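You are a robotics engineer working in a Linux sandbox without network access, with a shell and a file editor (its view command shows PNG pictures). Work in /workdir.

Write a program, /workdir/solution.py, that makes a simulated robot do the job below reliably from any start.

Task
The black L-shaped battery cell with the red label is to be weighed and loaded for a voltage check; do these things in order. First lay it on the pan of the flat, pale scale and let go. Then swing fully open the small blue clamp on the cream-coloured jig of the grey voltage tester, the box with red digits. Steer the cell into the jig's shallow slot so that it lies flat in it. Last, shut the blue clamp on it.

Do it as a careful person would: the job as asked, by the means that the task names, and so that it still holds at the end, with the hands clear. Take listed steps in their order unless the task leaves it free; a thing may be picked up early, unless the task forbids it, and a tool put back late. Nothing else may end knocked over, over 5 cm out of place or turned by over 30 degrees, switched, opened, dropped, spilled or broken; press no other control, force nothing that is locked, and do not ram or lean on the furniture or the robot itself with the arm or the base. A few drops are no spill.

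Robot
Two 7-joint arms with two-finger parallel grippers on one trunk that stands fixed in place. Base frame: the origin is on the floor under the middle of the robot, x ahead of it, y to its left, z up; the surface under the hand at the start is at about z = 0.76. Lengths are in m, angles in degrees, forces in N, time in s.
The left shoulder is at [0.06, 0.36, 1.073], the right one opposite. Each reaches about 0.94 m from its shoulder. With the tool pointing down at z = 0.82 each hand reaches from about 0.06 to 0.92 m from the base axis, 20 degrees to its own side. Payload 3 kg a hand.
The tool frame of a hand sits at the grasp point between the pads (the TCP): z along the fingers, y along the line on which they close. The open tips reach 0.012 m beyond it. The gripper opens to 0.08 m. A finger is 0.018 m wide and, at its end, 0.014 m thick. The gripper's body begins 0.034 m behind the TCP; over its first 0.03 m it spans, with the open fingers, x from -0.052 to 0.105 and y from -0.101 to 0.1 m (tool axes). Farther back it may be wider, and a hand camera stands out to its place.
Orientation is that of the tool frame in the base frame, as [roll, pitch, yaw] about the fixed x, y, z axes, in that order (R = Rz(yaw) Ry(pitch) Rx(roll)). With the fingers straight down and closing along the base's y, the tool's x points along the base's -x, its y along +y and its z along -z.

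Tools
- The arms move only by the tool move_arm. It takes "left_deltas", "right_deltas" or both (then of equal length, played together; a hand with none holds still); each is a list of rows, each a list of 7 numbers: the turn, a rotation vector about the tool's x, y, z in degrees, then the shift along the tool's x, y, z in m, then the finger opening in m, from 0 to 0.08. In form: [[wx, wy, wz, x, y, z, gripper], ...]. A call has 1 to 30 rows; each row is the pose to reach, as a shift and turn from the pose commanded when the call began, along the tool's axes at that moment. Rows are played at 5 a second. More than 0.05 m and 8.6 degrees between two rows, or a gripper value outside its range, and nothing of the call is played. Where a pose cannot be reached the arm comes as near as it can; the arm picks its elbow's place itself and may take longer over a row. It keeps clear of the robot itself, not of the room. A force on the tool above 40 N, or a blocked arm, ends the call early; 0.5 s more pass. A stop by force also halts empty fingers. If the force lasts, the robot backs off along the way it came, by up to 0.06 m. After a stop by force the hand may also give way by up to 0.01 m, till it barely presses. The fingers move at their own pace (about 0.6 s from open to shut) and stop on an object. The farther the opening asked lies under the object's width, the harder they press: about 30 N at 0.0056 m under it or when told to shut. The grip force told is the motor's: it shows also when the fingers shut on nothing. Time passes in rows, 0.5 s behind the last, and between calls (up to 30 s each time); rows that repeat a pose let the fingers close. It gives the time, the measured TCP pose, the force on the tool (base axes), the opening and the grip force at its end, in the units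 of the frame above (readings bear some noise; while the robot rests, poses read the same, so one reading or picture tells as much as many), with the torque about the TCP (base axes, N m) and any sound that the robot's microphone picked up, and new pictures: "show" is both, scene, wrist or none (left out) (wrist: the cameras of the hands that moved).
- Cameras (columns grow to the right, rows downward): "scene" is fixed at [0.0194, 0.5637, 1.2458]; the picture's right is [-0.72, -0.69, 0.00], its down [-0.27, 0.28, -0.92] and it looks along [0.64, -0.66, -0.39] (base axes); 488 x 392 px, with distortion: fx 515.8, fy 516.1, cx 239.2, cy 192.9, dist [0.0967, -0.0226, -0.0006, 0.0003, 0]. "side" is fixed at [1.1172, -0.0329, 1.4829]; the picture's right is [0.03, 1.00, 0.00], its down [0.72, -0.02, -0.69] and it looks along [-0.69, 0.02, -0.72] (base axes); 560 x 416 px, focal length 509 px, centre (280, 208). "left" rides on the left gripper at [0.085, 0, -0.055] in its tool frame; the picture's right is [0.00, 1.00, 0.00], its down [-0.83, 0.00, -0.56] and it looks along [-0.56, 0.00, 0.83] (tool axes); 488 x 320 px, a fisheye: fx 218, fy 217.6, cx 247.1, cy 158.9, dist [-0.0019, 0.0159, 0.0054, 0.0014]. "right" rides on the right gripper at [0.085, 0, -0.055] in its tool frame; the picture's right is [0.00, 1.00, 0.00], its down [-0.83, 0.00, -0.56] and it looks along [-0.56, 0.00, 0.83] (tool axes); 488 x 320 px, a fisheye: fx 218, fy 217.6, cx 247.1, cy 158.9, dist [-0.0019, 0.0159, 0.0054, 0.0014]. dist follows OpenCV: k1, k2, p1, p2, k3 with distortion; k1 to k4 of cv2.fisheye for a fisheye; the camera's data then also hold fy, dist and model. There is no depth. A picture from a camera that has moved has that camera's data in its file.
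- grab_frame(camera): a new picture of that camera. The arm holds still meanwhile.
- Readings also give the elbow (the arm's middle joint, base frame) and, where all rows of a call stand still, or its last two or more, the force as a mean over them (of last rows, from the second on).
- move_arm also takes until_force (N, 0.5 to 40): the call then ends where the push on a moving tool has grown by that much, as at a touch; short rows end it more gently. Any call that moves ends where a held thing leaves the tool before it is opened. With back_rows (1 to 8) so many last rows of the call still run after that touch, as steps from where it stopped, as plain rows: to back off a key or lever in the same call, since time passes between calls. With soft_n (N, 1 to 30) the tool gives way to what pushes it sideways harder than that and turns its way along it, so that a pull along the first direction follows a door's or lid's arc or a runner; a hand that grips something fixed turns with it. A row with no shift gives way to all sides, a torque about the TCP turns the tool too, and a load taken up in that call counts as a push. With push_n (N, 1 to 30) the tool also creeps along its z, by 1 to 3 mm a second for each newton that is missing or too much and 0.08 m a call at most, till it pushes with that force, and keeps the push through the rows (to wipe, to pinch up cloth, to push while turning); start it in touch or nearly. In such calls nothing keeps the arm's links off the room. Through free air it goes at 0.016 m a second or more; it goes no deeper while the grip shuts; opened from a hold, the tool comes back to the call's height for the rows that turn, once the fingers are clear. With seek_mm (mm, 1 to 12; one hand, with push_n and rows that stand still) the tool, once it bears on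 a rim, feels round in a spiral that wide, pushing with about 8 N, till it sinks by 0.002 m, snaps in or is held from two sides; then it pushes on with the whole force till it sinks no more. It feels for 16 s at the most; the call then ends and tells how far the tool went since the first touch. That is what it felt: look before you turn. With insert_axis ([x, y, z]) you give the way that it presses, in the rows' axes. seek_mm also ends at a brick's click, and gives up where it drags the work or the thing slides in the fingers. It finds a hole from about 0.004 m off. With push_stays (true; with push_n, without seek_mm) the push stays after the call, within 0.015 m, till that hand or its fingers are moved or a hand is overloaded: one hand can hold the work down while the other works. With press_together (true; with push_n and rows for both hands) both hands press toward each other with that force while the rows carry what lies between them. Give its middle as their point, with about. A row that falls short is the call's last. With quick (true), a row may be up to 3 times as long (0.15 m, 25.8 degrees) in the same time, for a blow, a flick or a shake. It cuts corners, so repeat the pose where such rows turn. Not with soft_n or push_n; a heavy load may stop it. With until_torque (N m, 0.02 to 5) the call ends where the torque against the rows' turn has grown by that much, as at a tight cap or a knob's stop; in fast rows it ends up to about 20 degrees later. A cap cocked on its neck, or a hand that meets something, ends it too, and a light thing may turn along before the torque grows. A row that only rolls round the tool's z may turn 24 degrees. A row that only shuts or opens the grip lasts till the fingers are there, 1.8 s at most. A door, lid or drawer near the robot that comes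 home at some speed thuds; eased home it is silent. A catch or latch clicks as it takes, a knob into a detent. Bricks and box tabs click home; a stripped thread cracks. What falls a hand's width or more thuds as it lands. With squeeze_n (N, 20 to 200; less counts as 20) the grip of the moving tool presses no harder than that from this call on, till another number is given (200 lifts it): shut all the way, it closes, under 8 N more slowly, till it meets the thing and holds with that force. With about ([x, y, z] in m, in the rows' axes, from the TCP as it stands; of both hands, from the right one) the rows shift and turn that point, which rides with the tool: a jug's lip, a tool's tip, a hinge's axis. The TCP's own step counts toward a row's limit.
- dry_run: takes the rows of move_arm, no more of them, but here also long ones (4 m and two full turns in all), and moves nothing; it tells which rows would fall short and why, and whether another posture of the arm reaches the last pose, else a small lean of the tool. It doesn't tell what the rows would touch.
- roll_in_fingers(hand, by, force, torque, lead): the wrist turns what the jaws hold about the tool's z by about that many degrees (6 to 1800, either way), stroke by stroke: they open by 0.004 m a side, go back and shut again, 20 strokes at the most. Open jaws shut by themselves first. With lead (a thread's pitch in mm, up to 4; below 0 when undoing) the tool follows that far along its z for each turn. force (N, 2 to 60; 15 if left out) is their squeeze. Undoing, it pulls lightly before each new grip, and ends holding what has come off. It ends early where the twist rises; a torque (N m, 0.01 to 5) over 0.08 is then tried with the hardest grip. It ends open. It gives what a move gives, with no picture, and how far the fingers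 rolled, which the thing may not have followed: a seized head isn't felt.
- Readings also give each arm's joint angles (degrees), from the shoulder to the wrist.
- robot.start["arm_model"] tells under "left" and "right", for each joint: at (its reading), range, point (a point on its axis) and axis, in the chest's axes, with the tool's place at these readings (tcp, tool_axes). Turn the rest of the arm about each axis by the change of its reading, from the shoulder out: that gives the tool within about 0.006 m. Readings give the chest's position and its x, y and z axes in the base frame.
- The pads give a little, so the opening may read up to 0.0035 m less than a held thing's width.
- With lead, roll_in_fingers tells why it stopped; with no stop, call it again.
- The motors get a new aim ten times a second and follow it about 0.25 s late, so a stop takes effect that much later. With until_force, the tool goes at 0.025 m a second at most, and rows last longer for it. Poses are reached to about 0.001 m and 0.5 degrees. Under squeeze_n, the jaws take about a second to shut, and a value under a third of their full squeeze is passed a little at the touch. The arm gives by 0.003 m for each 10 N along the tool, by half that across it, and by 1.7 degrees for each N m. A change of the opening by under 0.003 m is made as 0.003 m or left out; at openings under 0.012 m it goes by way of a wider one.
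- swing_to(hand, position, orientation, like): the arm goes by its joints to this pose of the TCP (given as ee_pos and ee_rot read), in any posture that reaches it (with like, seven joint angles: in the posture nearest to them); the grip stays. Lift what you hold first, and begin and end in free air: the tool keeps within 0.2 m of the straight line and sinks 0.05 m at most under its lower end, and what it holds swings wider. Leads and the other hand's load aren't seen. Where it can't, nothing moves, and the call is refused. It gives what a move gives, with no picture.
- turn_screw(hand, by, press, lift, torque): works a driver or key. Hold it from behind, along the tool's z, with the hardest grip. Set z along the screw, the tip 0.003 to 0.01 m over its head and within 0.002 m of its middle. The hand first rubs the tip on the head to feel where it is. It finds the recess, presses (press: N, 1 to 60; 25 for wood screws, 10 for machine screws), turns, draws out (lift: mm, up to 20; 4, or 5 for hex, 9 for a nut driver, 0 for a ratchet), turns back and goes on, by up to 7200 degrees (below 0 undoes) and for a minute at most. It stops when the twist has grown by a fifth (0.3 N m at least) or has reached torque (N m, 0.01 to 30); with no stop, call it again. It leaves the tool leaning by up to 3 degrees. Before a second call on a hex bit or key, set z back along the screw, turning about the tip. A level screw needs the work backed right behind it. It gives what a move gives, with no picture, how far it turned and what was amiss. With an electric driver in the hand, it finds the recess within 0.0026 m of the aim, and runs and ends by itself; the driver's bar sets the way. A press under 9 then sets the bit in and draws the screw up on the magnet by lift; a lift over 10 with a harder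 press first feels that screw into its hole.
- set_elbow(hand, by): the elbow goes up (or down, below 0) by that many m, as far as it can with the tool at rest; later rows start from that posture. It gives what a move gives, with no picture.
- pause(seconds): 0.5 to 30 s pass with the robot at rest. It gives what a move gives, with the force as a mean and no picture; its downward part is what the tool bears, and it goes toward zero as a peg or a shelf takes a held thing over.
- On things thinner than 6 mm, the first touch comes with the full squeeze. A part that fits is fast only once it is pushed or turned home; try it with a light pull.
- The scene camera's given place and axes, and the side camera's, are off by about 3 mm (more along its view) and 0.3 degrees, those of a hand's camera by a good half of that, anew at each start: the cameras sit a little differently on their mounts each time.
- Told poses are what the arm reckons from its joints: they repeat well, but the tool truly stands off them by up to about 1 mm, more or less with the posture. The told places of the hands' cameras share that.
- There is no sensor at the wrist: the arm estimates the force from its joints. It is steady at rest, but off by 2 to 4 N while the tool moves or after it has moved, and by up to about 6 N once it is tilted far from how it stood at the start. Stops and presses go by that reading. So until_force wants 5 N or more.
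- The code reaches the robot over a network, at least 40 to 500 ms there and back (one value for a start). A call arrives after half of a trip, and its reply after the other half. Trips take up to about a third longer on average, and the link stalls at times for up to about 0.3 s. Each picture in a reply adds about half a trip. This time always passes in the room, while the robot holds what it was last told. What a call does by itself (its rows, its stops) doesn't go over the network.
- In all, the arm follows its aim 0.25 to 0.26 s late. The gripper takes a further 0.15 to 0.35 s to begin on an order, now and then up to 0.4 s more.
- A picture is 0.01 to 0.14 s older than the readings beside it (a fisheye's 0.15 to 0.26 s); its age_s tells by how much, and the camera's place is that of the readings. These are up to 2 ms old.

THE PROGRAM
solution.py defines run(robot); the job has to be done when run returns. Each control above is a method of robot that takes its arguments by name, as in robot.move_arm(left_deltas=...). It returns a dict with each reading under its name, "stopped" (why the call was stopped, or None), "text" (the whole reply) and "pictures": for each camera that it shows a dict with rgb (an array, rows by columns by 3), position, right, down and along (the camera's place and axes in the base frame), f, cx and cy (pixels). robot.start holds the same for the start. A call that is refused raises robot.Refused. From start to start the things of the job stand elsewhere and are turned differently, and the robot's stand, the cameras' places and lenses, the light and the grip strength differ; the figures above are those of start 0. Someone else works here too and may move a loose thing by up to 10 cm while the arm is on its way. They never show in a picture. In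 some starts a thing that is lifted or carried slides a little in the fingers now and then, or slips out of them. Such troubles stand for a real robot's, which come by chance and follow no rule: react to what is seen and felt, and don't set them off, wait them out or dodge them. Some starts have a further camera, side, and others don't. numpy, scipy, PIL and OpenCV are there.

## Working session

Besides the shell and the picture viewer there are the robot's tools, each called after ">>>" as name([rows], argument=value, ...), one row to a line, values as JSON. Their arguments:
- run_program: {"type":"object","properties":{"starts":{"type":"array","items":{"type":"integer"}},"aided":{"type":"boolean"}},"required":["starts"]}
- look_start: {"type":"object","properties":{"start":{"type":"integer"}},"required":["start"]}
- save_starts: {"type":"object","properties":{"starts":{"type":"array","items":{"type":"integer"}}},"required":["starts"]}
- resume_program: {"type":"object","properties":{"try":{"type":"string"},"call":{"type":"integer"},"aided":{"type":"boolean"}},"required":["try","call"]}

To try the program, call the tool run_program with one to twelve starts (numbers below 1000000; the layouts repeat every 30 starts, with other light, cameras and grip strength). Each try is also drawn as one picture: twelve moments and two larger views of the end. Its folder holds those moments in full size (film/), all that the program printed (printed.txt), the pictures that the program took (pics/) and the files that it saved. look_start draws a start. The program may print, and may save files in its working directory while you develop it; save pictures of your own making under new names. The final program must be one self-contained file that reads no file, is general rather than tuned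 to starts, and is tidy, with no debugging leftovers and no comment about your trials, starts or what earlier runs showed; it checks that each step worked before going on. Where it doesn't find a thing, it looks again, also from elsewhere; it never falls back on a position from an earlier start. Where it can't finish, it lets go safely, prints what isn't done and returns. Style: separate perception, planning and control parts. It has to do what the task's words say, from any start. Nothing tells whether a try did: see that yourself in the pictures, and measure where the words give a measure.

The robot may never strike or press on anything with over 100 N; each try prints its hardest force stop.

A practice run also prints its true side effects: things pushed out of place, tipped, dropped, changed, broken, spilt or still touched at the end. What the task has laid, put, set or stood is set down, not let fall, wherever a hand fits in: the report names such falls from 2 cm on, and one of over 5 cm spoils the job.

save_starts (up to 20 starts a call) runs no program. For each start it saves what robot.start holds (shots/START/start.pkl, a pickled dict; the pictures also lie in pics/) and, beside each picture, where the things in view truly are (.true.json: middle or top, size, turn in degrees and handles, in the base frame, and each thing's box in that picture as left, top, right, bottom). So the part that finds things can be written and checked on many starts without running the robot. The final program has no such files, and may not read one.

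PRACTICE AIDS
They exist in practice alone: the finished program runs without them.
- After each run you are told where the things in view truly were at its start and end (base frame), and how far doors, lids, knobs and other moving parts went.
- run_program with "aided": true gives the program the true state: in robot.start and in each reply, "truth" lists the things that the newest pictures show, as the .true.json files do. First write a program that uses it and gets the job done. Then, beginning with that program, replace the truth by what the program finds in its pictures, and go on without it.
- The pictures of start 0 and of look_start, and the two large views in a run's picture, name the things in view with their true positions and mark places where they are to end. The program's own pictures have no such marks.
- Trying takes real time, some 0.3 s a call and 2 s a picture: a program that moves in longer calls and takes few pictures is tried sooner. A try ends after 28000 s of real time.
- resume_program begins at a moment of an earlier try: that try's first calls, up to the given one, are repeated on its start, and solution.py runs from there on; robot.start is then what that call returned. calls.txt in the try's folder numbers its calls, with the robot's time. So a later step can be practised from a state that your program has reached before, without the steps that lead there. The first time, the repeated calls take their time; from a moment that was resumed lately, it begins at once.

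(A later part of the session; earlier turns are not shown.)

```bash
cd /workdir; ls; ls runs | tail -5; python3 dev/summ.py runs/026_* | sed 's/ swing//g'
```

```text
dev
pics
runs
shots
solution.py
start0
v
026_start92
026_start93
026_start94
026_start95
026_start96
026_start209 SURVEY gR0 pick- g0 pick+ low0.88 pan+ cl0.0 cl61.0 g0 pick+ line2 low0.40 slot+ cl61.0 <['heard: click']> cl-1.0
026_start85 SURVEY g2 pick+ aside low-0.1 g0 pick+ SLIP giveback refind NO:find_cell [698.2 SURVEY NO:find_cell [699.1 g0 pick- g2 SLIP giveback pick- refind g0 pick- g3 pick+ aside giveback SLIP refind g0 pick+ low0.65 pan+ cl1.0 cl62.0 g0 pick+ SLIP giveback refind g0 pick+ line4 low1.18 slot+ cl62.0 <['heard: click']> cl0.0
026_start86 SURVEY g0 pick+ SLIP giveback refind g0 SLIP giveback pick- refind g0 pick+ low0.91 pan+ cl1.0 cl61.0 g0 pick+ line4 low0.90 slot+ cl62.0 <['heard: click']> cl0.0
026_start87 SURVEY g0 pick+ low0.76 pan+ cl2.0 cl62.0 g0 pick+ line2 low0.69 slot+ cl62.0 <['heard: click']> cl-1.0
026_start88 SURVEY g0 NO:track_lying_cell pick- refind g0 SLIP giveback pick- refind g0 pick+ SLIP giveback refind g0 pick+ low0.74 pan+ cl0.0 cl61.0 g0 pick+ line4 low0.79 slot+ cl61.0 <['heard: click']> cl0.0
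026_start90 SURVEY g0 pick+ low0.80 pan+ cl1.0 cl62.0 g0 pick- g0 pick+ SLIP giveback refind g0 pick+ SLIP giveback refind g0 pick+ line2 low0.41 slot+ cl62.0 <['heard: click']> cl0.0
026_start91 SURVEY g0 pick+ low0.84 pan+ cl-1.0 cl62.0 g0 pick+ line2 low0.58 slot+ cl62.0 <['heard: click']> cl-1.0
026_start92 SURVEY g0 pick+ SLIP giveback refind g0 pick- g0 pick+ low0.88 pan+ cl-1.0 cl61.0 g0 pick+ line3 low0.75 slot+ cl61.0 <['heard: click']> cl-1.0
026_start93 SURVEY g3 NO:track held NO:track_held_cell  pick+ aside NO:track held NO:track_held_cell  low-0.7 g0 pick+ low0.77 pan+ cl1.0 cl62.0 g0 pick+ line6 low0.40 slot+ cl62.0 <['heard: click']> cl0.0
026_start94 SURVEY g1 SLIP giveback pick- refind g2 pick- g3 NO:track held NO:track_held_cell  pick+ aside NO:track held NO:track_held_cell  low-0.3 g0 pick+ SLIP giveback refind g0 SLIP giveback pick- refind g0 pick+ low0.45 pan+ cl0.0 cl62.0 g0 pick+ SLIP giveback refind g0 pick+ line2 low0.78 slot+ cl62.0 <['heard: click']> cl0.0
026_start95 SURVEY g2 pick+ aside low-0.2 g0 pick- g0 pick+ low0.73 pan+ cl1.0 cl61.0 g0 pick+ line3 low1.07 slot+ cl61.0 <['heard: click']> cl-1.0
026_start96 SURVEY g0 pick+ low0.70 pan+ cl0.0 cl61.0 g0 pick+ line2 low0.64 slot+ cl62.0 <['heard: click']> cl-1.0
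```

```bash
cd /workdir; cat dev/build.sh; cat dev/p1.py
```

```text
#!/bin/bash
# usage: build.sh [extra files...]
cd /workdir; cat dev/p1.py dev/p2.py dev/p3.py > dev/sol.py; cat dev/sol.py "$@" > solution.py; python3 -c "import ast;ast.parse(open('solution.py').read())"; wc -l dev/sol.py
"""Weigh the red-labelled battery cell, then clamp it in the voltage tester's jig.

The left hand moves the cell. The right hand works the clamp, and fetches the cell from where
the left can't reach it. Everything is found with the two hand cameras. Poses are in metres
and degrees; the models of the things and the tolerances are written in millimetres.
"""
import contextlib
import itertools
import math
from collections import Counter, namedtuple

import cv2
import numpy as np
from scipy.spatial.transform import Rotation

MM = 0.001
UP = np.array([0.0, 0.0, 1.0])


# ========================================================================================
# Geometry and models
# ========================================================================================

def turn(axes, angles):
    return Rotation.from_euler(axes, angles, degrees=True).as_matrix()


def wrap(angle):
    return (angle + 180.0) % 360.0 - 180.0


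class Frame:
    """A rigid pose. Calling it maps points from its own axes into its parent's."""

    def __init__(self, p=(0, 0, 0), R=np.eye(3)):
        self.p, self.R = np.array(p, float), np.array(R, float)

    @staticmethod
    def level(p, yaw=0.0):
        return Frame(p, turn("z", yaw))

    @staticmethod
    def mm(x, y, z, yaw=0.0):
        return Frame.level(np.array([x, y, z]) * MM, yaw)

    def __call__(self, points):
        return np.asarray(points, float) @ self.R.T + self.p

    def __matmul__(self, other):
        return Frame(self(other.p), self.R @ other.R)

    def inv(self):
        return Frame(-self.R.T @ self.p, self.R.T)

    def raised(self, height):
        return Frame(self.p + UP * height, self.R)

    def at_z(self, z):
        return self.raised(z - self.p[2])

    def levelled(self):
        return Frame.level(self.p, self.yaw)

    def nudged(self, step):
        """Shifted by step[:3] and turned by step[3:], in its own axes."""
        return self @ Frame(step[:3], Rotation.from_rotvec(step[3:], degrees=True).as_matrix())

    @property
    def yaw(self):
        return math.degrees(math.atan2(self.R[1, 0] - self.R[0, 1], self.R[0, 0] + self.R[1, 1]))

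    @property
    def tilt(self):
        return math.degrees(math.acos(np.clip(self.R[2, 2], -1, 1)))

    def near(self, other, mm, degrees):
        angle = math.degrees(Rotation.from_matrix(self.R.T @ other.R).magnitude())
        return np.linalg.norm(other.p - self.p) <= mm * MM and angle <= degrees


def rectangle(x0, x1, y0, y1):
    return np.array([(x0, y0), (x1, y0), (x1, y1), (x0, y1)], float)


def at_height(xy, z):
    xy = np.asarray(xy, float)
    return np.concatenate([xy, np.full(xy.shape[:-1] + (1,), z)], -1)


def box_corners(x0, x1, y0, y1, z0, z1):
    return np.vstack([at_height(rectangle(x0, x1, y0, y1), z) for z in (z0, z1)])


def distance_outside(outline, points):
    """Signed distance of points (..., 2) from an outline: negative inside it."""
    contour = np.asarray(outline, np.float32)
    flat = np.asarray(points, float).reshape(-1, 2)
    distances = [-cv2.pointPolygonTest(contour, tuple(point), True) for point in flat]
    return np.reshape(distances, np.shape(points)[:-1])


BENCH_Z = 0.76
WORK_AREA = np.array([0.55, 0.05])

# Cell axes: origin under the middle of its bounding box, x along the long leg, y to the tabs.
CELL_OUTLINE = np.array([(49, 28), (10.6, 28), (10.6, 5.3), (-49, 5.3), (-49, -30.3),
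                         (49, -30.3)])
CELL_LABEL = rectangle(-29.7, 0.2, -21.0, -5.1)
CELL_BOXES = [(-49, 49, -30.3, 5.3, 0, 4), (10.6, 49, 5.3, 42, 0, 4)]

# Scale axes: origin in the middle of its top, x away from its display.
SCALE_OUTLINE = rectangle(-110, 110, -85, 85)
PAN_OUTLINE = rectangle(-52, 88, -73, 73)
TARE_BUTTON = rectangle(-95, -77, -64, -46)
SCALE_HEIGHT = 18

# Jig axes: origin in the middle of the slot's floor, x toward the tester box.
JIG_OUTLINE = rectangle(-51.4, 98.2, -70.7, 71.3)
JIG_HEIGHT = 17.6
SLOT_PLAY = 1.5
FENCE_HEIGHT = 4

# Clamp axes: origin on the hinge, turning about y; those of the jig when it is shut.
CLAMP_HINGE = Frame.mm(73, -31, 14)
CLAMP_PLATE = (-42, 5, -19, 19, -2, 3)
CLAMP_PAD = (-40, -23, -19, 19, -14, -4)
CLAMP_KNOB = (-44, -28, -8, 8, 15, 30)
CLAMP_OPEN = 62

# Hand axes: the tool's, turned over so that a hand that points down has z up.
TOOL_TO_HAND = np.diag([-1.0, 1.0, -1.0])
FINGERTIP = 12
HAND_FOOTPRINT = [rectangle(-20, 20, -102, 102), rectangle(-105, 55, -25, 25),
                  rectangle(-45, 45, -45, 45)]


def lowest_corner(cell):
    return cell(at_height(CELL_OUTLINE, 0) * MM)[:, 2].min()


def clamp_frame(jig, angle):
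    return jig @ CLAMP_HINGE @ Frame(R=turn("y", angle))


def hand_boxes(opening):
    """What the hand's camera sees of the hand, as boxes (x0, x1, y0, y1, z0, z1)."""
    half = opening / MM / 2
    boxes = [(-19, 60, -105, 105, 33, 50)]
    for inner, outer, low, high in ((0, 14, -FINGERTIP, 4), (9, 22, 2, 12), (16, 29, 10, 34)):
        boxes += [(-9, 9, half + inner, half + outer, low, high),
                  (-9, 9, -half - outer, -half - inner, low, high)]
    return boxes


# ========================================================================================
# Perception
# ========================================================================================

class View:
    """A picture of a hand's fisheye camera, with the pose of that hand."""

    FIELD = math.radians(60)

    def __init__(self, picture, hand, opening, mount_error=(0, 0, 0)):
        self.rgb = picture["rgb"].astype(np.float32)
        self.hand, self.opening = hand, opening
        self.blinds = [(hand, hand_boxes(opening))]
        u, _, vt = np.linalg.svd(np.array([picture[k] for k in ("right", "down", "along")]))
        self.axes = u @ vt
        self.eye = np.array(picture["position"]) + hand.R @ np.asarray(mount_error, float)
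        self.focal = np.array([picture["f"], picture.get("fy", picture["f"])])
        self.centre = np.array([picture["cx"], picture["cy"]])
        self.lens = np.r_[np.array(picture["dist"], float)[3::-1], 1.0]

    def project(self, points):
        q = (points - self.eye) @ self.axes.T
        radius = np.hypot(q[..., 0], q[..., 1]) + 1e-12
        angle = np.arctan2(radius, q[..., 2])
        stretch = angle * np.polyval(self.lens, angle ** 2) / radius
        return q[..., :2] * stretch[..., None] * self.focal + self.centre

    def colours(self, pixels):
        pixels = pixels.astype(np.float32)
        return cv2.remap(self.rgb, pixels[..., 0], pixels[..., 1], cv2.INTER_CUBIC,
                         borderMode=cv2.BORDER_REPLICATE).clip(0, 255)

    def sees(self, points, margin=1.5):
        """Which points lie in the picture and not behind the hand or what it holds."""
        pixels = self.project(points)
        seen = ((pixels > 3) & (pixels < np.array(self.rgb.shape[1::-1]) - 4)).all(-1)
        seen &= np.linalg.norm((pixels - self.centre) / self.focal, axis=-1) < self.FIELD
        for frame, boxes in self.blinds:
            eye = frame.inv()(self.eye) / MM
            rays = frame.inv()(points) / MM - eye + 1e-9
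            for box in boxes:
                a = (np.array(box[0::2]) - margin - eye) / rays
                b = (np.array(box[1::2]) + margin - eye) / rays
                seen &= np.minimum(a, b).max(-1) > np.maximum(a, b).min(-1).clip(None, 1)
        return seen


def ramp(value, zero, one):
    return np.clip((value - zero) / (one - zero), 0, 1)


def colour_classes(rgb):
    """How well each pixel agrees with each colour word, from 0 to 1."""
    r, g, b = np.moveaxis(rgb, -1, 0)
    total, brightness = r + g + b + 30, rgb.mean(-1)
    mat = ramp((np.minimum(g - r, g - b)) / total, 0.015, 0.05)
    red = ramp((r - g) / total, 0.05, 0.12) * ramp((g - b) / total, 0.10, 0.06)
    grey = (1 - mat) * ramp((rgb.max(-1) - rgb.min(-1)) / total, 0.17, 0.11)
    dark, pale = grey * ramp(brightness, 140, 105), grey * ramp(brightness, 95, 140)
    return {"mat": mat, "red": red, "dark": dark, "pale": pale, "grey": grey,
            "blue": ramp((b - r) / total, 0.14, 0.22), "not pale": 1 - pale}


def blackness(rgb, classes):
    """As "dark", but without greys that are lighter than one close by: pale things in shadow."""
    brightness = rgb.mean(-1) + 10
    greys = np.where(classes["grey"] > 0.5, brightness, np.float32(255))
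    darkest = cv2.erode(cv2.medianBlur(greys, 3), np.ones((7, 7), np.uint8))
    return classes["dark"] * ramp(brightness / darkest, 1.9, 1.4)


class TopView:
    """A view laid out on a level grid: rows run along the base's x, columns along its y."""

    def __init__(self, view, centre, half_size, pitch):
        steps = np.arange(-half_size, half_size, pitch)
        self.points = at_height(np.stack(np.meshgrid(steps, steps, indexing="ij"), -1), 0) + centre
        self.seen = view.sees(self.points).astype(np.float32)
        rgb = view.colours(view.project(self.points))
        self.classes = colour_classes(rgb)
        black = blackness(rgb, self.classes)
        self.classes.update({"black": black, "not black": 1 - black})


class Pattern:
    """A thing's colours from above, for finding it roughly at any place and turn.

    A zone is (colour, outline, inner, outer, full): the band between two distances from the
    outline, and the share of it in that colour that earns the full score.
    """

    def __init__(self, zones, pitch, yaws):
        self.pitch, self.yaws = pitch * MM, yaws
        size = math.ceil(max(np.hypot(*z[1].T).max() + max(z[3], 0) for z in zones) / pitch)
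        steps = np.arange(-size, size + 1) * pitch
        grid = np.stack(np.meshgrid(steps, steps, indexing="ij"), -1)
        self.size, self.zones = size, []
        for colour, outline, inner, outer, full in zones:
            distance = distance_outside(outline, grid)
            band = ((distance > inner) & (distance < outer)).astype(np.float32)
            self.zones.append((colour, band / band.sum(), full))

    def best_match(self, view, centre, radius, in_sight):
        """The best score (0 to 1) and level pose within a square round `centre`.

        A zone loses score when less than the share `in_sight` of it can be seen.
        """
        top = TopView(view, centre, radius + self.size * self.pitch, self.pitch)
        layers = [np.dstack([top.classes[colour] * top.seen, top.seen]).astype(np.float32)
                  for colour, _, _ in self.zones]
        square = (abs(top.points - centre) <= radius).all(-1)
        best = (0.0, None)
        for yaw in self.yaws:
            spin = cv2.getRotationMatrix2D((self.size, self.size), float(yaw), 1)
            score = square.astype(np.float32)
            for layer, (_, band, full) in zip(layers, self.zones):
                sums = cv2.filter2D(layer, -1, cv2.warpAffine(band, spin, band.shape),
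                                    borderType=cv2.BORDER_CONSTANT)
                score *= np.clip(sums[..., 0] / np.maximum(sums[..., 1], in_sight) / full, 0, 1)
            peak = np.unravel_index(score.argmax(), score.shape)
            if score[peak] > best[0]:
                best = (float(score[peak]), Frame.level(top.points[peak], yaw))
        return best


class Edges:
    """Points along a thing's straight edges, for fitting its exact pose.

    A segment is (start, end, out, wall, tint). The colour mix `tint` falls across the edge in
    the direction `out`. Where the wall under an edge faces the camera, its foot is what shows;
    where it doesn't, the rim may also show as a fall in blue.
    """

    def __init__(self, segments, spacing, inset):
        rows = []
        for start, end, out, wall, tint in segments:
            length = np.linalg.norm(end - start)
            along = (end - start) / length
            for s in np.linspace(inset, length - inset, max(2, round(length / spacing))):
                rows.append(((start + along * s) * MM, along, out, wall * MM, tint))
        self.points, self.along, self.out, self.wall, self.tint = map(np.array, zip(*rows))

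    @staticmethod
    def of_outline(corners, z, wall, tint, closed=True):
        """The segments of a level outline whose corners run anticlockwise."""
        corners = at_height(corners, z)
        pairs = list(zip(corners, np.roll(corners, -1, 0)))[:None if closed else -1]
        return [(a, b, np.cross(b - a, UP) / np.linalg.norm(b - a), wall, tint) for a, b in pairs]

    def search(self, view, pose, reach, gamma):
        """Each point with its normal in the picture, the edge's offset on it and its contrast."""
        facing = ((pose.inv()(view.eye) - self.points) * self.out).sum(1) > 0
        points = self.points - np.outer(self.wall * facing, UP)
        pixels = view.project(pose(points))
        along = view.project(pose(points + self.along * MM)) - pixels
        out = view.project(pose(points + self.out * MM)) - pixels
        span = float(np.clip(reach * np.median(np.linalg.norm(along, axis=1)), 2.0, 25.0))
        along /= np.linalg.norm(along, axis=1, keepdims=True)
        normal = along[:, ::-1] * (1, -1)
        normal *= np.sign((normal * out).sum(1))[:, None]

        steps = np.arange(-math.ceil(span) - 3, math.ceil(span) + 3.1, 0.5)
        line = pixels[:, None] + normal[:, None] * steps[:, None]
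        levels = np.mean([view.colours(line + along[:, None] * side) for side in (-1.2, 0, 1.2)], 0)
        rim = (self.wall > 0) & ~facing
        mean = levels.mean((1, 2), keepdims=True) + 10
        levels = mean / gamma * (levels / mean) ** gamma
        profiles = ((levels * self.tint[:, None]).sum(-1), levels[..., 2] * rim[:, None])
        fall = np.max([-np.gradient(cv2.GaussianBlur(profile, (9, 1), 1.4), 0.5, axis=1)
                       for profile in profiles], 0)
        peaks = (fall >= np.roll(fall, 1, 1)) & (fall >= np.roll(fall, -1, 1))
        nearness = np.exp(-0.5 * (steps / span) ** 2) * (abs(steps) <= span)
        merit = peaks * np.sqrt(fall.clip(0)) * nearness
        rows, best = np.arange(len(points)), merit.argmax(1).clip(1, len(steps) - 2)
        before, peak, after = (fall[rows, best + k] for k in (-1, 0, 1))
        shift = (after - before) / np.maximum(2 * peak - before - after, 1e-6)
        return points, normal, steps[best] + 0.25 * shift.clip(-1, 1), peak * (merit.max(1) > 0)

    def fit(self, view, guess, slack, reach, sees=None):
        """The support (share of visible points that lie on an edge) and the fitted pose.

        `slack` tells how far the guess may be off (3 x mm, 3 x degrees, in its own axes), and
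        `reach` how far from it the edges are first sought.
        """
        scale = np.array(slack, float) * (MM, MM, MM, 1, 1, 1)
        state, support = np.zeros(6), 0.0
        for width, gamma in [(reach * k, 0.6) for k in (1, 1, 0.6, 0.3)] + [(0.8, 2.2)] * 2:
            pose = guess.nudged(state * scale)
            points, normal, offset, contrast = self.search(view, pose, width, gamma)
            visible = (sees or view.sees)(pose(points))
            if visible.mean() < 0.25:
                return 0.0, guess
            pixels = view.project(pose(points))
            slopes = np.stack([((view.project(guess.nudged((state + d) * scale)(points)) - pixels)
                                * normal).sum(1) for d in np.eye(6) * 0.01], 1) / 0.01
            trust, change = visible * ramp(contrast, 0, 3), np.zeros(6)
            for tolerance in np.geomspace(max(1.0, 2 * np.median(abs(offset[visible]))), 0.6, 6):
                weight = trust / (1 + ((offset - slopes @ change) / tolerance) ** 2)
                change = np.linalg.solve(slopes.T @ (slopes * weight[:, None]) + np.eye(6),
                                         slopes.T @ (weight * offset) - state)
            state += change
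            support = np.mean(((abs(offset - slopes @ change) < 1.2) & (contrast > 1.2))[visible])
        return float(support), guess.nudged(state * scale)


WHITE, RED = (0.33, 0.33, 0.33), (1.0, 0.0, 0.0)
DEEP_RED, NOT_GREEN = (1.0, -0.2, -0.2), (0.5, -1.6, 0.65)
INSIDE = -math.inf

# `slack` and `reach` are those of Edges.fit.
Thing = namedtuple("Thing", "pattern edges slack reach")


def cell_edges(runs, label_weight=1):
    """The edges of the label and of these runs of the cell's outline."""
    rims = [Edges.of_outline(run, 2.9, 2.9, NOT_GREEN, closed=False) for run in runs]
    label = Edges.of_outline(CELL_LABEL, 3.6, 0, DEEP_RED)
    return Edges(sum(rims, label * label_weight), 2.5, 2.5)


CELL = Thing(
    Pattern([("red", CELL_LABEL, INSIDE, 0, 0.8),
             ("black", CELL_OUTLINE, INSIDE, -2, 0.85),
             ("not black", CELL_OUTLINE, 2.5, 10, 1)], 3.5, range(0, 360, 8)),
    cell_edges([np.roll(CELL_OUTLINE, -1, 0)]),
    slack=(6, 6, 0.5, 0.3, 0.3, 5), reach=5)
LOOSE_CELL = CELL._replace(slack=(6, 6, 8, 5, 5, 5))

# In the fingers the cell's outline is partly lost in its shadow, in the slot along the fences.
HELD_CELL = CELL._replace(edges=cell_edges([np.roll(CELL_OUTLINE, -1, 0)], 3))
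SEATED_CELL = CELL._replace(edges=cell_edges([CELL_OUTLINE[1:4], [(-25, -30.3), (25, -30.3)]]),
                            slack=(6, 6, 2, 2, 2, 5))

SCALE = Thing(
    Pattern([("pale", SCALE_OUTLINE, INSIDE, -4, 0.7),
             ("grey", SCALE_OUTLINE, INSIDE, -3, 1),
             ("mat", SCALE_OUTLINE, 3, 14, 0.9)], 5, range(-90, 90, 5)),
    Edges(Edges.of_outline(rectangle(-108.5, 108.5, -83.5, 83.5), 0, 0, RED), 6, 22),
    slack=(10, 10, 1, 0.3, 0.3, 5), reach=10)

JIG = Thing(
    Pattern([("pale", JIG_OUTLINE, INSIDE, -3, 0.9),
             ("not pale", JIG_OUTLINE, 4, 18, 1),
             ("blue", rectangle(30, 105, -60, -4), INSIDE, 0, 0.08)], 5, range(0, 360, 6)),
    Edges(Edges.of_outline(np.roll(JIG_OUTLINE, 2, 0), 0, JIG_HEIGHT, RED, closed=False)
          + Edges.of_outline([(JIG_OUTLINE[2, 0], 0), *np.roll(JIG_OUTLINE, 2, 0)], 0, 0, RED,
                             closed=False), 4, 3),
    slack=(10, 10, 4, 0.5, 0.5, 5), reach=10)

MIN_SUPPORT, GOOD_SUPPORT = 0.65, 0.9


def strongest(fits):
    return max(fits, key=lambda fit: fit[0], default=(0.0, None))


def find(thing, views, height, centre=WORK_AREA, radius=0.45):
    """The level pose of a thing so many mm over the bench, from the best view of it, or None."""
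    middle, fits = at_height(centre[:2], BENCH_Z + height * MM), []
    for view in views:
        score, rough = thing.pattern.best_match(view, middle, radius, 0.85)
        if score > 0.65:
            support, pose = thing.edges.fit(view, rough, thing.slack, thing.reach)
            fits.append((score * support, pose))
    merit, pose = strongest(fits)
    return pose.levelled() if merit > 0.33 else None


def find_cell(views, scale, jig, **area):
    """The cell's pose on the station that it shows over, else on the bench, or None."""
    cell = find(CELL, views, SCALE_HEIGHT, **area)
    for station, outline in ((scale, SCALE_OUTLINE), (jig, JIG_OUTLINE)):
        if cell and distance_outside(outline, station.inv()(cell.p)[:2] / MM) < 0:
            return cell
    return find(CELL, views, 0, **area)


def fit_round(thing, view, guess):
    """The support and pose of the best of the fits begun at a guess and close round it."""
    steps = np.diag([3 * MM, 3 * MM, 0, 0, 0, 4])[[0, 1, 5]]
    return strongest(thing.edges.fit(view, guess.nudged(step), thing.slack, thing.reach)
                     for step in [np.zeros(6), *steps, *-steps])


def fit_near(thing, view, guess):
    """The support and pose of the best fit near a guess; a hand's width off, only a good one."""
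    best = fit_round(thing, view, guess)
    if best[0] < GOOD_SUPPORT:
        score, rough = thing.pattern.best_match(view, guess.p, 0.12, 0.45)
        if score > 0.2:
            support, pose = fit_round(thing, view, rough)
            if support > GOOD_SUPPORT or pose.near(guess, 30, 45):
                best = strongest([best, (support, pose)])
    return strongest([best, fit_round(thing, view, best[1])])


def track(thing, view, guess):
    """The exact pose of a thing that is expected at `guess` or near it, or None."""
    support, pose = fit_near(thing, view, guess)
    return pose if support > MIN_SUPPORT else None


def confirm(thing, view, pose):
    """The exact pose of a thing that was measured a moment ago, or None if it isn't there."""
    support, pose = thing.edges.fit(view, pose, thing.slack, 2)
    return pose if support > MIN_SUPPORT else None


def fit_leaning_cell(view, guess, flat):
    """The support and pose of a cell that has its lowest corner on the bench."""
    between = flat.at_z(BENCH_Z + SCALE_HEIGHT / 2 * MM)
    leans = [between.nudged([0, 0, 0, x, y, 0]) for x, y in ((16, 0), (-16, 0), (0, 12), (0, -12))]
    support, pose = strongest([fit_near(LOOSE_CELL, view, start) for start in (guess, between)]
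                              + [fit_round(LOOSE_CELL, view, start) for start in leans])
    sight = pose.p - view.eye
    return support, Frame(pose.p + sight * (BENCH_Z - lowest_corner(pose)) / sight[2], pose.R)


def track_lying_cell(view, guess):
    """As `track`, for a cell that lies flat on the bench or a station, unless it clearly leans."""
    levels = [guess.levelled().at_z(BENCH_Z + height * MM) for height in (0, SCALE_HEIGHT)]
    support, flat = strongest(fit_near(CELL, view, level) for level in levels)
    if support < GOOD_SUPPORT:
        better, leaning = fit_leaning_cell(view, guess, flat)
        if better > max(support, MIN_SUPPORT) + 0.07 and leaning.tilt > 9:
            return leaning
    return flat.levelled() if support > MIN_SUPPORT else None


def track_held_cell(view, held):
    """As `track`, for a cell in the fingers, where it can shift and pivot between the pads."""
    thing = HELD_CELL._replace(slack=(6, 6, 2, *(0.1 + 4 * abs(held.R[1, :2])), 5))
    pivots = [Frame(-UP * FINGERTIP * MM, turn("y", pitch)) for pitch in (-8, -4, 0, 4, 8)]
    guesses = [held] + [pivot @ held.levelled().at_z(0) for pivot in pivots]
    _, best = strongest(fit_round(thing, view, view.hand @ guess) for guess in guesses)
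    pose = track(thing, view, best)
    return pose if pose and np.linalg.norm(pose.p - view.hand.p) < 0.07 else None


def measure_clamp(view, jig):
    """The clamp's angle: the one at which its drawn blue plate best covers the blue seen."""
    def paint(canvas, angle, box, value):
        pixels = view.project(clamp_frame(jig, angle)(box_corners(*box) * MM))
        hull = cv2.convexHull(np.round(pixels * 16).astype(np.int32))
        cv2.fillConvexPoly(canvas, hull, value, cv2.LINE_AA, 4)

    angles = np.arange(-4, CLAMP_OPEN + 8)
    sweep = np.zeros(view.rgb.shape[:2], np.uint8)
    for angle in angles:
        paint(sweep, angle, CLAMP_PLATE, 255)
    region = cv2.dilate(sweep, np.ones((7, 7), np.uint8)) > 0
    blue = colour_classes(view.rgb[region])["blue"]
    scores = []
    for angle in angles:
        canvas = np.zeros_like(sweep)
        above = clamp_frame(jig, angle).inv()(view.eye)[2] > 0
        paint(canvas, angle, CLAMP_PLATE, 255)
        paint(canvas, angle, CLAMP_KNOB if above else CLAMP_PAD, 0)
        drawn = canvas[region] / 255
        scores.append(drawn @ blue / math.sqrt((drawn @ drawn) * (blue @ blue) + 1e-9))
    return float(angles[np.argmax(scores)]) if max(scores) > 0.5 else None


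def measure_mount(view):
    """How far the camera sits off its told place, from the seams between pads and fingers."""
    segments = []
    for side in (-1, 1):
        apex = np.array([-9, side * (view.opening / MM / 2 + 9.4), 4.3])
        segments += [(apex, apex + way, (0, -side, 0), 0, WHITE)
                     for way in ((0, 0, -14), (17, 0, 0))]
    seams, fits = Edges(segments, 1.2, 2), []
    for along, across in itertools.product((-7, -3.5, 0, 3.5, 7), (-3, 0, 3)):
        support, seen = seams.fit(view, view.hand @ Frame.mm(along, across, -along),
                                  (5, 5, 5, 0.01, 0.01, 0.01), 4,
                                  sees=lambda points: np.ones(len(points), bool))
        if support > GOOD_SUPPORT:
            *_, contrast = seams.search(view, seen, 0.8, 2.2)
            fits.append((np.percentile(contrast, 25), -(view.hand.inv() @ seen).p))
    return strongest(fits)[1]


def measure_mat(views, pitch):
    """A grid of points on the bench, and which of them some view shows as bare mat."""
    tops = [TopView(view, at_height(WORK_AREA, BENCH_Z), 0.6, pitch) for view in views]
    mat = np.any([top.classes["mat"] * top.seen > 0.5 for top in tops], 0).astype(np.uint8)
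    for cleaning in (cv2.MORPH_CLOSE, cv2.MORPH_OPEN):
        mat = cv2.morphologyEx(mat, cleaning, np.ones((3, 3), np.uint8))
    return tops[0].points, mat > 0
```

```bash
cd /workdir; cat dev/p2.py
```

```text
# ========================================================================================
# Planning
# ========================================================================================

# The hand's pose in cell axes. Only the first grip suits the slot: it puts the fingers in the
# gap between the fences and the hand's body beside the open clamp.
GRIPS = [Frame.mm(-9.5, -12.5, FINGERTIP, 0), Frame.mm(-9.5, -12.5, FINGERTIP, 180),
         Frame.mm(29.8, 18, FINGERTIP, 90), Frame.mm(29.8, 18, FINGERTIP, -90)]
SLOT_GRIP = GRIPS[0]
CELL_OPENING = 0.046

# How near to its shoulder and how far from it, seen from above, a hand reaches the bench.
INNER_REACH, OUTER_REACH = 0.335, 0.79

# The cell's pose in the axes of the scale and of the jig.
ON_PAN = Frame.mm(18, 0, 0, -90)
IN_SLOT = Frame.mm(0, 0, 0, -90)

KNOB_GRIP = np.array([-36, 0, 27]) * MM
KNOB_OPENING = 0.04
CLAMP_OVERSHOOT = 4
CLAMP_TOLERANCE = 5


class BenchMap:
    """Where the hand's body finds room, and where the left hand can turn the cell freely."""

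    PITCH = 4 * MM

    def __init__(self, views, cell, scale, jig, wrist):
        self.points, mat = measure_mat(views, self.PITCH)
        mat |= self.covered_by([(cell, rectangle(-49, 49, -31, 42))], 12)
        ahead = np.zeros_like(mat)
        ahead[:np.argmax(mat.sum(1) * self.PITCH > 0.2) + 2] = True
        stations = [(scale, SCALE_OUTLINE), (jig, JIG_OUTLINE)]
        lanes = [(station @ Frame.mm(-short, 0, 0) @ place @ SLOT_GRIP, outline)
                 for station, place in ((scale, ON_PAN), (jig, IN_SLOT))
                 for short in range(0, 160, 40) for outline in HAND_FOOTPRINT]
        passable = mat | ahead | self.covered_by(stations + lanes, 16)
        self.clearance = self.room(passable) - self.room(~passable)
        self.openness = np.min([self.room(passable) - 0.14, self.room(mat) - 0.085,
                                wrist.distance(self.points) - INNER_REACH - 0.01], 0)

    def pixels(self, points):
        return np.round((points - self.points[0, 0])[..., :2] / self.PITCH).astype(np.int32)

    def covered_by(self, shapes, margin):
        mask = np.zeros(self.points.shape[:2], np.uint8)
        for frame, outline in shapes:
            cv2.fillPoly(mask, [self.pixels(frame(at_height(outline, 0) * MM))[:, ::-1].copy()], 1)
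        return self.room(mask == 0) <= margin * MM

    def room(self, free):
        return cv2.distanceTransform(free.astype(np.uint8), cv2.DIST_L2, 5) * self.PITCH

    def hand_clearance(self, hand):
        """Millimetres from the hand's body to the nearest thing that may be tall; < 0 inside."""
        footprint = self.covered_by([(hand, outline) for outline in HAND_FOOTPRINT], 0)
        return self.clearance[footprint].min() / MM

    def open_spot(self, point):
        """The nearest place on the mat where the hand can turn all the way round."""
        spots = self.points[self.openness >= min(0, self.openness.max())]
        return spots[np.linalg.norm((spots - point)[:, :2], axis=1).argmin()]


def finger_clearance(hand, scale, jig):
    """Millimetres from the open fingers to the tare button, or to a station that stands higher."""
    half = CELL_OPENING / MM / 2
    sides = [side * y for side in (-1, 1) for y in (half - 5, half + 6, half + 17)]
    tips = hand(np.array([(x, y, -FINGERTIP) for x in (-9, 0, 9) for y in sides]) * MM)
    gaps = []
    for station, outline, under in ((scale, TARE_BUTTON, math.inf), (scale, SCALE_OUTLINE, -8),
                                    (jig, JIG_OUTLINE, -8)):
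        points = station.inv()(tips) / MM
        gaps += list(distance_outside(outline, points[:, :2])[points[:, 2] < under])
    return min(gaps)


def hand_at(cell, grip, height=0):
    """The hand's pose for a grip, or so many mm short of it; as upright as the cell allows."""
    tips = cell @ grip @ Frame.mm(0, 0, -FINGERTIP)
    across = tips.R[:, 1]
    ahead = np.cross(across, UP) / np.linalg.norm(np.cross(across, UP))
    upright = Frame(tips.p, np.column_stack([ahead, across, np.cross(ahead, across)]))
    return upright @ Frame.mm(0, 0, FINGERTIP + height)


def choose_grasp(cell, bench, scale, jig, wrists, failures):
    """The side and grip to use: the left and the slot's, unless reach or room is against it."""
    def cost(grasp):
        side, grip = grasp
        wrist, hand = wrists[side], hand_at(cell, grip)
        distance, twist = wrist.distance(hand.p), abs(wrist.twist(hand))
        return (1.5 * (side != "left") + (grip is not SLOT_GRIP) + 0.7 * failures[grasp]
                + (hand.tilt / 8) ** 2
                + max(0, INNER_REACH - distance, distance - OUTER_REACH) / (10 * MM)
                + max(0, twist - 100) / 100 + max(0, twist - wrist.limit)
                + max(0, 10 - bench.hand_clearance(hand)) / 4
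                + max(0, 5 - finger_clearance(hand, scale, jig)) / 2)
    return min(itertools.product(wrists, GRIPS), key=cost)


def grip_suits_slot(held):
    """Whether a cell at this pose in the hand can be put into the slot."""
    error = (held @ SLOT_GRIP).inv()
    return (abs(error.p / MM) < (3.5, 5, 4)).all() and abs(error.yaw) < 5 and error.tilt < 6


def hand_for(place, held):
    """The hand's pose that brings the held cell to a level place.

    In any grip but the slot's the hand stays upright, and the cell's lowest corner counts.
    """
    hand = place @ held.inv()
    if grip_suits_slot(held):
        return hand
    cell = hand.levelled() @ held
    return Frame.level(hand.p + place.p - cell.at_z(lowest_corner(cell)).p, hand.yaw)


def regrip_pose(spot, held, giver, taker):
    """How to lay the cell at a spot to suit the wrist that holds it and the one that takes it."""
    for_giver = giver.middle_yaw(spot) + held.yaw
    for_taker = taker.middle_yaw(spot) - SLOT_GRIP.yaw
    return Frame.level(spot, for_taker + wrap(for_giver - for_taker) / 2)


def carry_route(start, goal, bench, z):
    """Level poses of the cell: out to open mat, turning there, along it, and in to the goal."""
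    route = [start.levelled()]
    if not route[0].at_z(z).near(goal.at_z(z), 30, 10):
        first, last = bench.open_spot(start.p), bench.open_spot(goal.p)
        stages = np.linspace(first, last, 2 + int(np.linalg.norm(last - first) / 0.1))
        route.append(Frame.level(first, start.yaw))
        route += [Frame.level(bench.open_spot(point), goal.yaw) for point in stages[1:]]
    return [pose.at_z(z) for pose in route + [goal]]


def knob_hand(jig, angle):
    return Frame.level(clamp_frame(jig, angle)(KNOB_GRIP), jig.yaw)


def lies_on_pan(cell, scale):
    corners = (scale.inv() @ cell)(at_height(CELL_OUTLINE, 0) * MM) / MM
    return distance_outside(PAN_OUTLINE, corners[:, :2]).max() < 0 and abs(corners[:, 2]).max() < 6


def lies_in_slot(cell, jig):
    """Whether every corner of the cell is in its place, and lower than the slot's fences."""
    corners = at_height(CELL_OUTLINE, 0) * MM
    errors = abs((jig.inv() @ cell)(corners) - IN_SLOT(corners)) / MM
    return errors[:, :2].max() < SLOT_PLAY + 0.7 and errors[:, 2].max() < FENCE_HEIGHT - 1


class Wrist:
    """The last joint's range, as a twist of the hand against its bearing from the shoulder."""

    def __init__(self, model, chest, hand):
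        self.shoulder = np.array(chest) + model["point"][0]
        self.senses = np.sign(np.array(model["axis"])[:, 2])
        low, high = model["range"][-1]
        self.centre, self.limit = (low + high) / 2, (high - low) / 2 - 18
        to_middle = (self.centre - model["at"][-1]) * self.senses[-1]
        self.middle = hand.yaw - self.bearing(hand.p) + to_middle

    def distance(self, points):
        return np.linalg.norm((points - self.shoulder)[..., :2], axis=-1)

    def bearing(self, point):
        return math.degrees(math.atan2(*(point - self.shoulder)[1::-1]))

    def middle_yaw(self, point):
        return self.bearing(point) + self.middle

    def twist(self, hand):
        return wrap(hand.yaw - self.middle_yaw(hand.p))

    def plain_posture(self, hand, joints):
        """Roughly the joint angles that hold the hand here with the elbow in line with it."""
        _, lift, swivel, elbow, _, bend, _ = joints
        return [self.bearing(hand.p) * self.senses[0], lift * math.cos(math.radians(swivel)), 0,
                elbow, 0, bend, self.centre + self.twist(hand) * self.senses[-1]]

    def path(self, start, goal, step):
        """Poses along a straight line, turning the way that stays inside the range."""
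        yaws = [self.middle_yaw(pose.p) + self.twist(pose) for pose in (start, goal)]
        leans = [Rotation.from_matrix(turn("z", -pose.yaw) @ pose.R).as_rotvec(degrees=True)
                 for pose in (start, goal)]
        turning = abs(yaws[1] - yaws[0]) + np.linalg.norm(leans[1] - leans[0])
        count = max(1, math.ceil(np.linalg.norm(goal.p - start.p) / step), math.ceil(turning / 7))
        stages = [np.linspace(*ends, count + 1)[1:] for ends in ((start.p, goal.p), yaws, leans)]
        return [Frame.level(p, yaw).nudged(np.r_[0, 0, 0, lean]) for p, yaw, lean in zip(*stages)]
```

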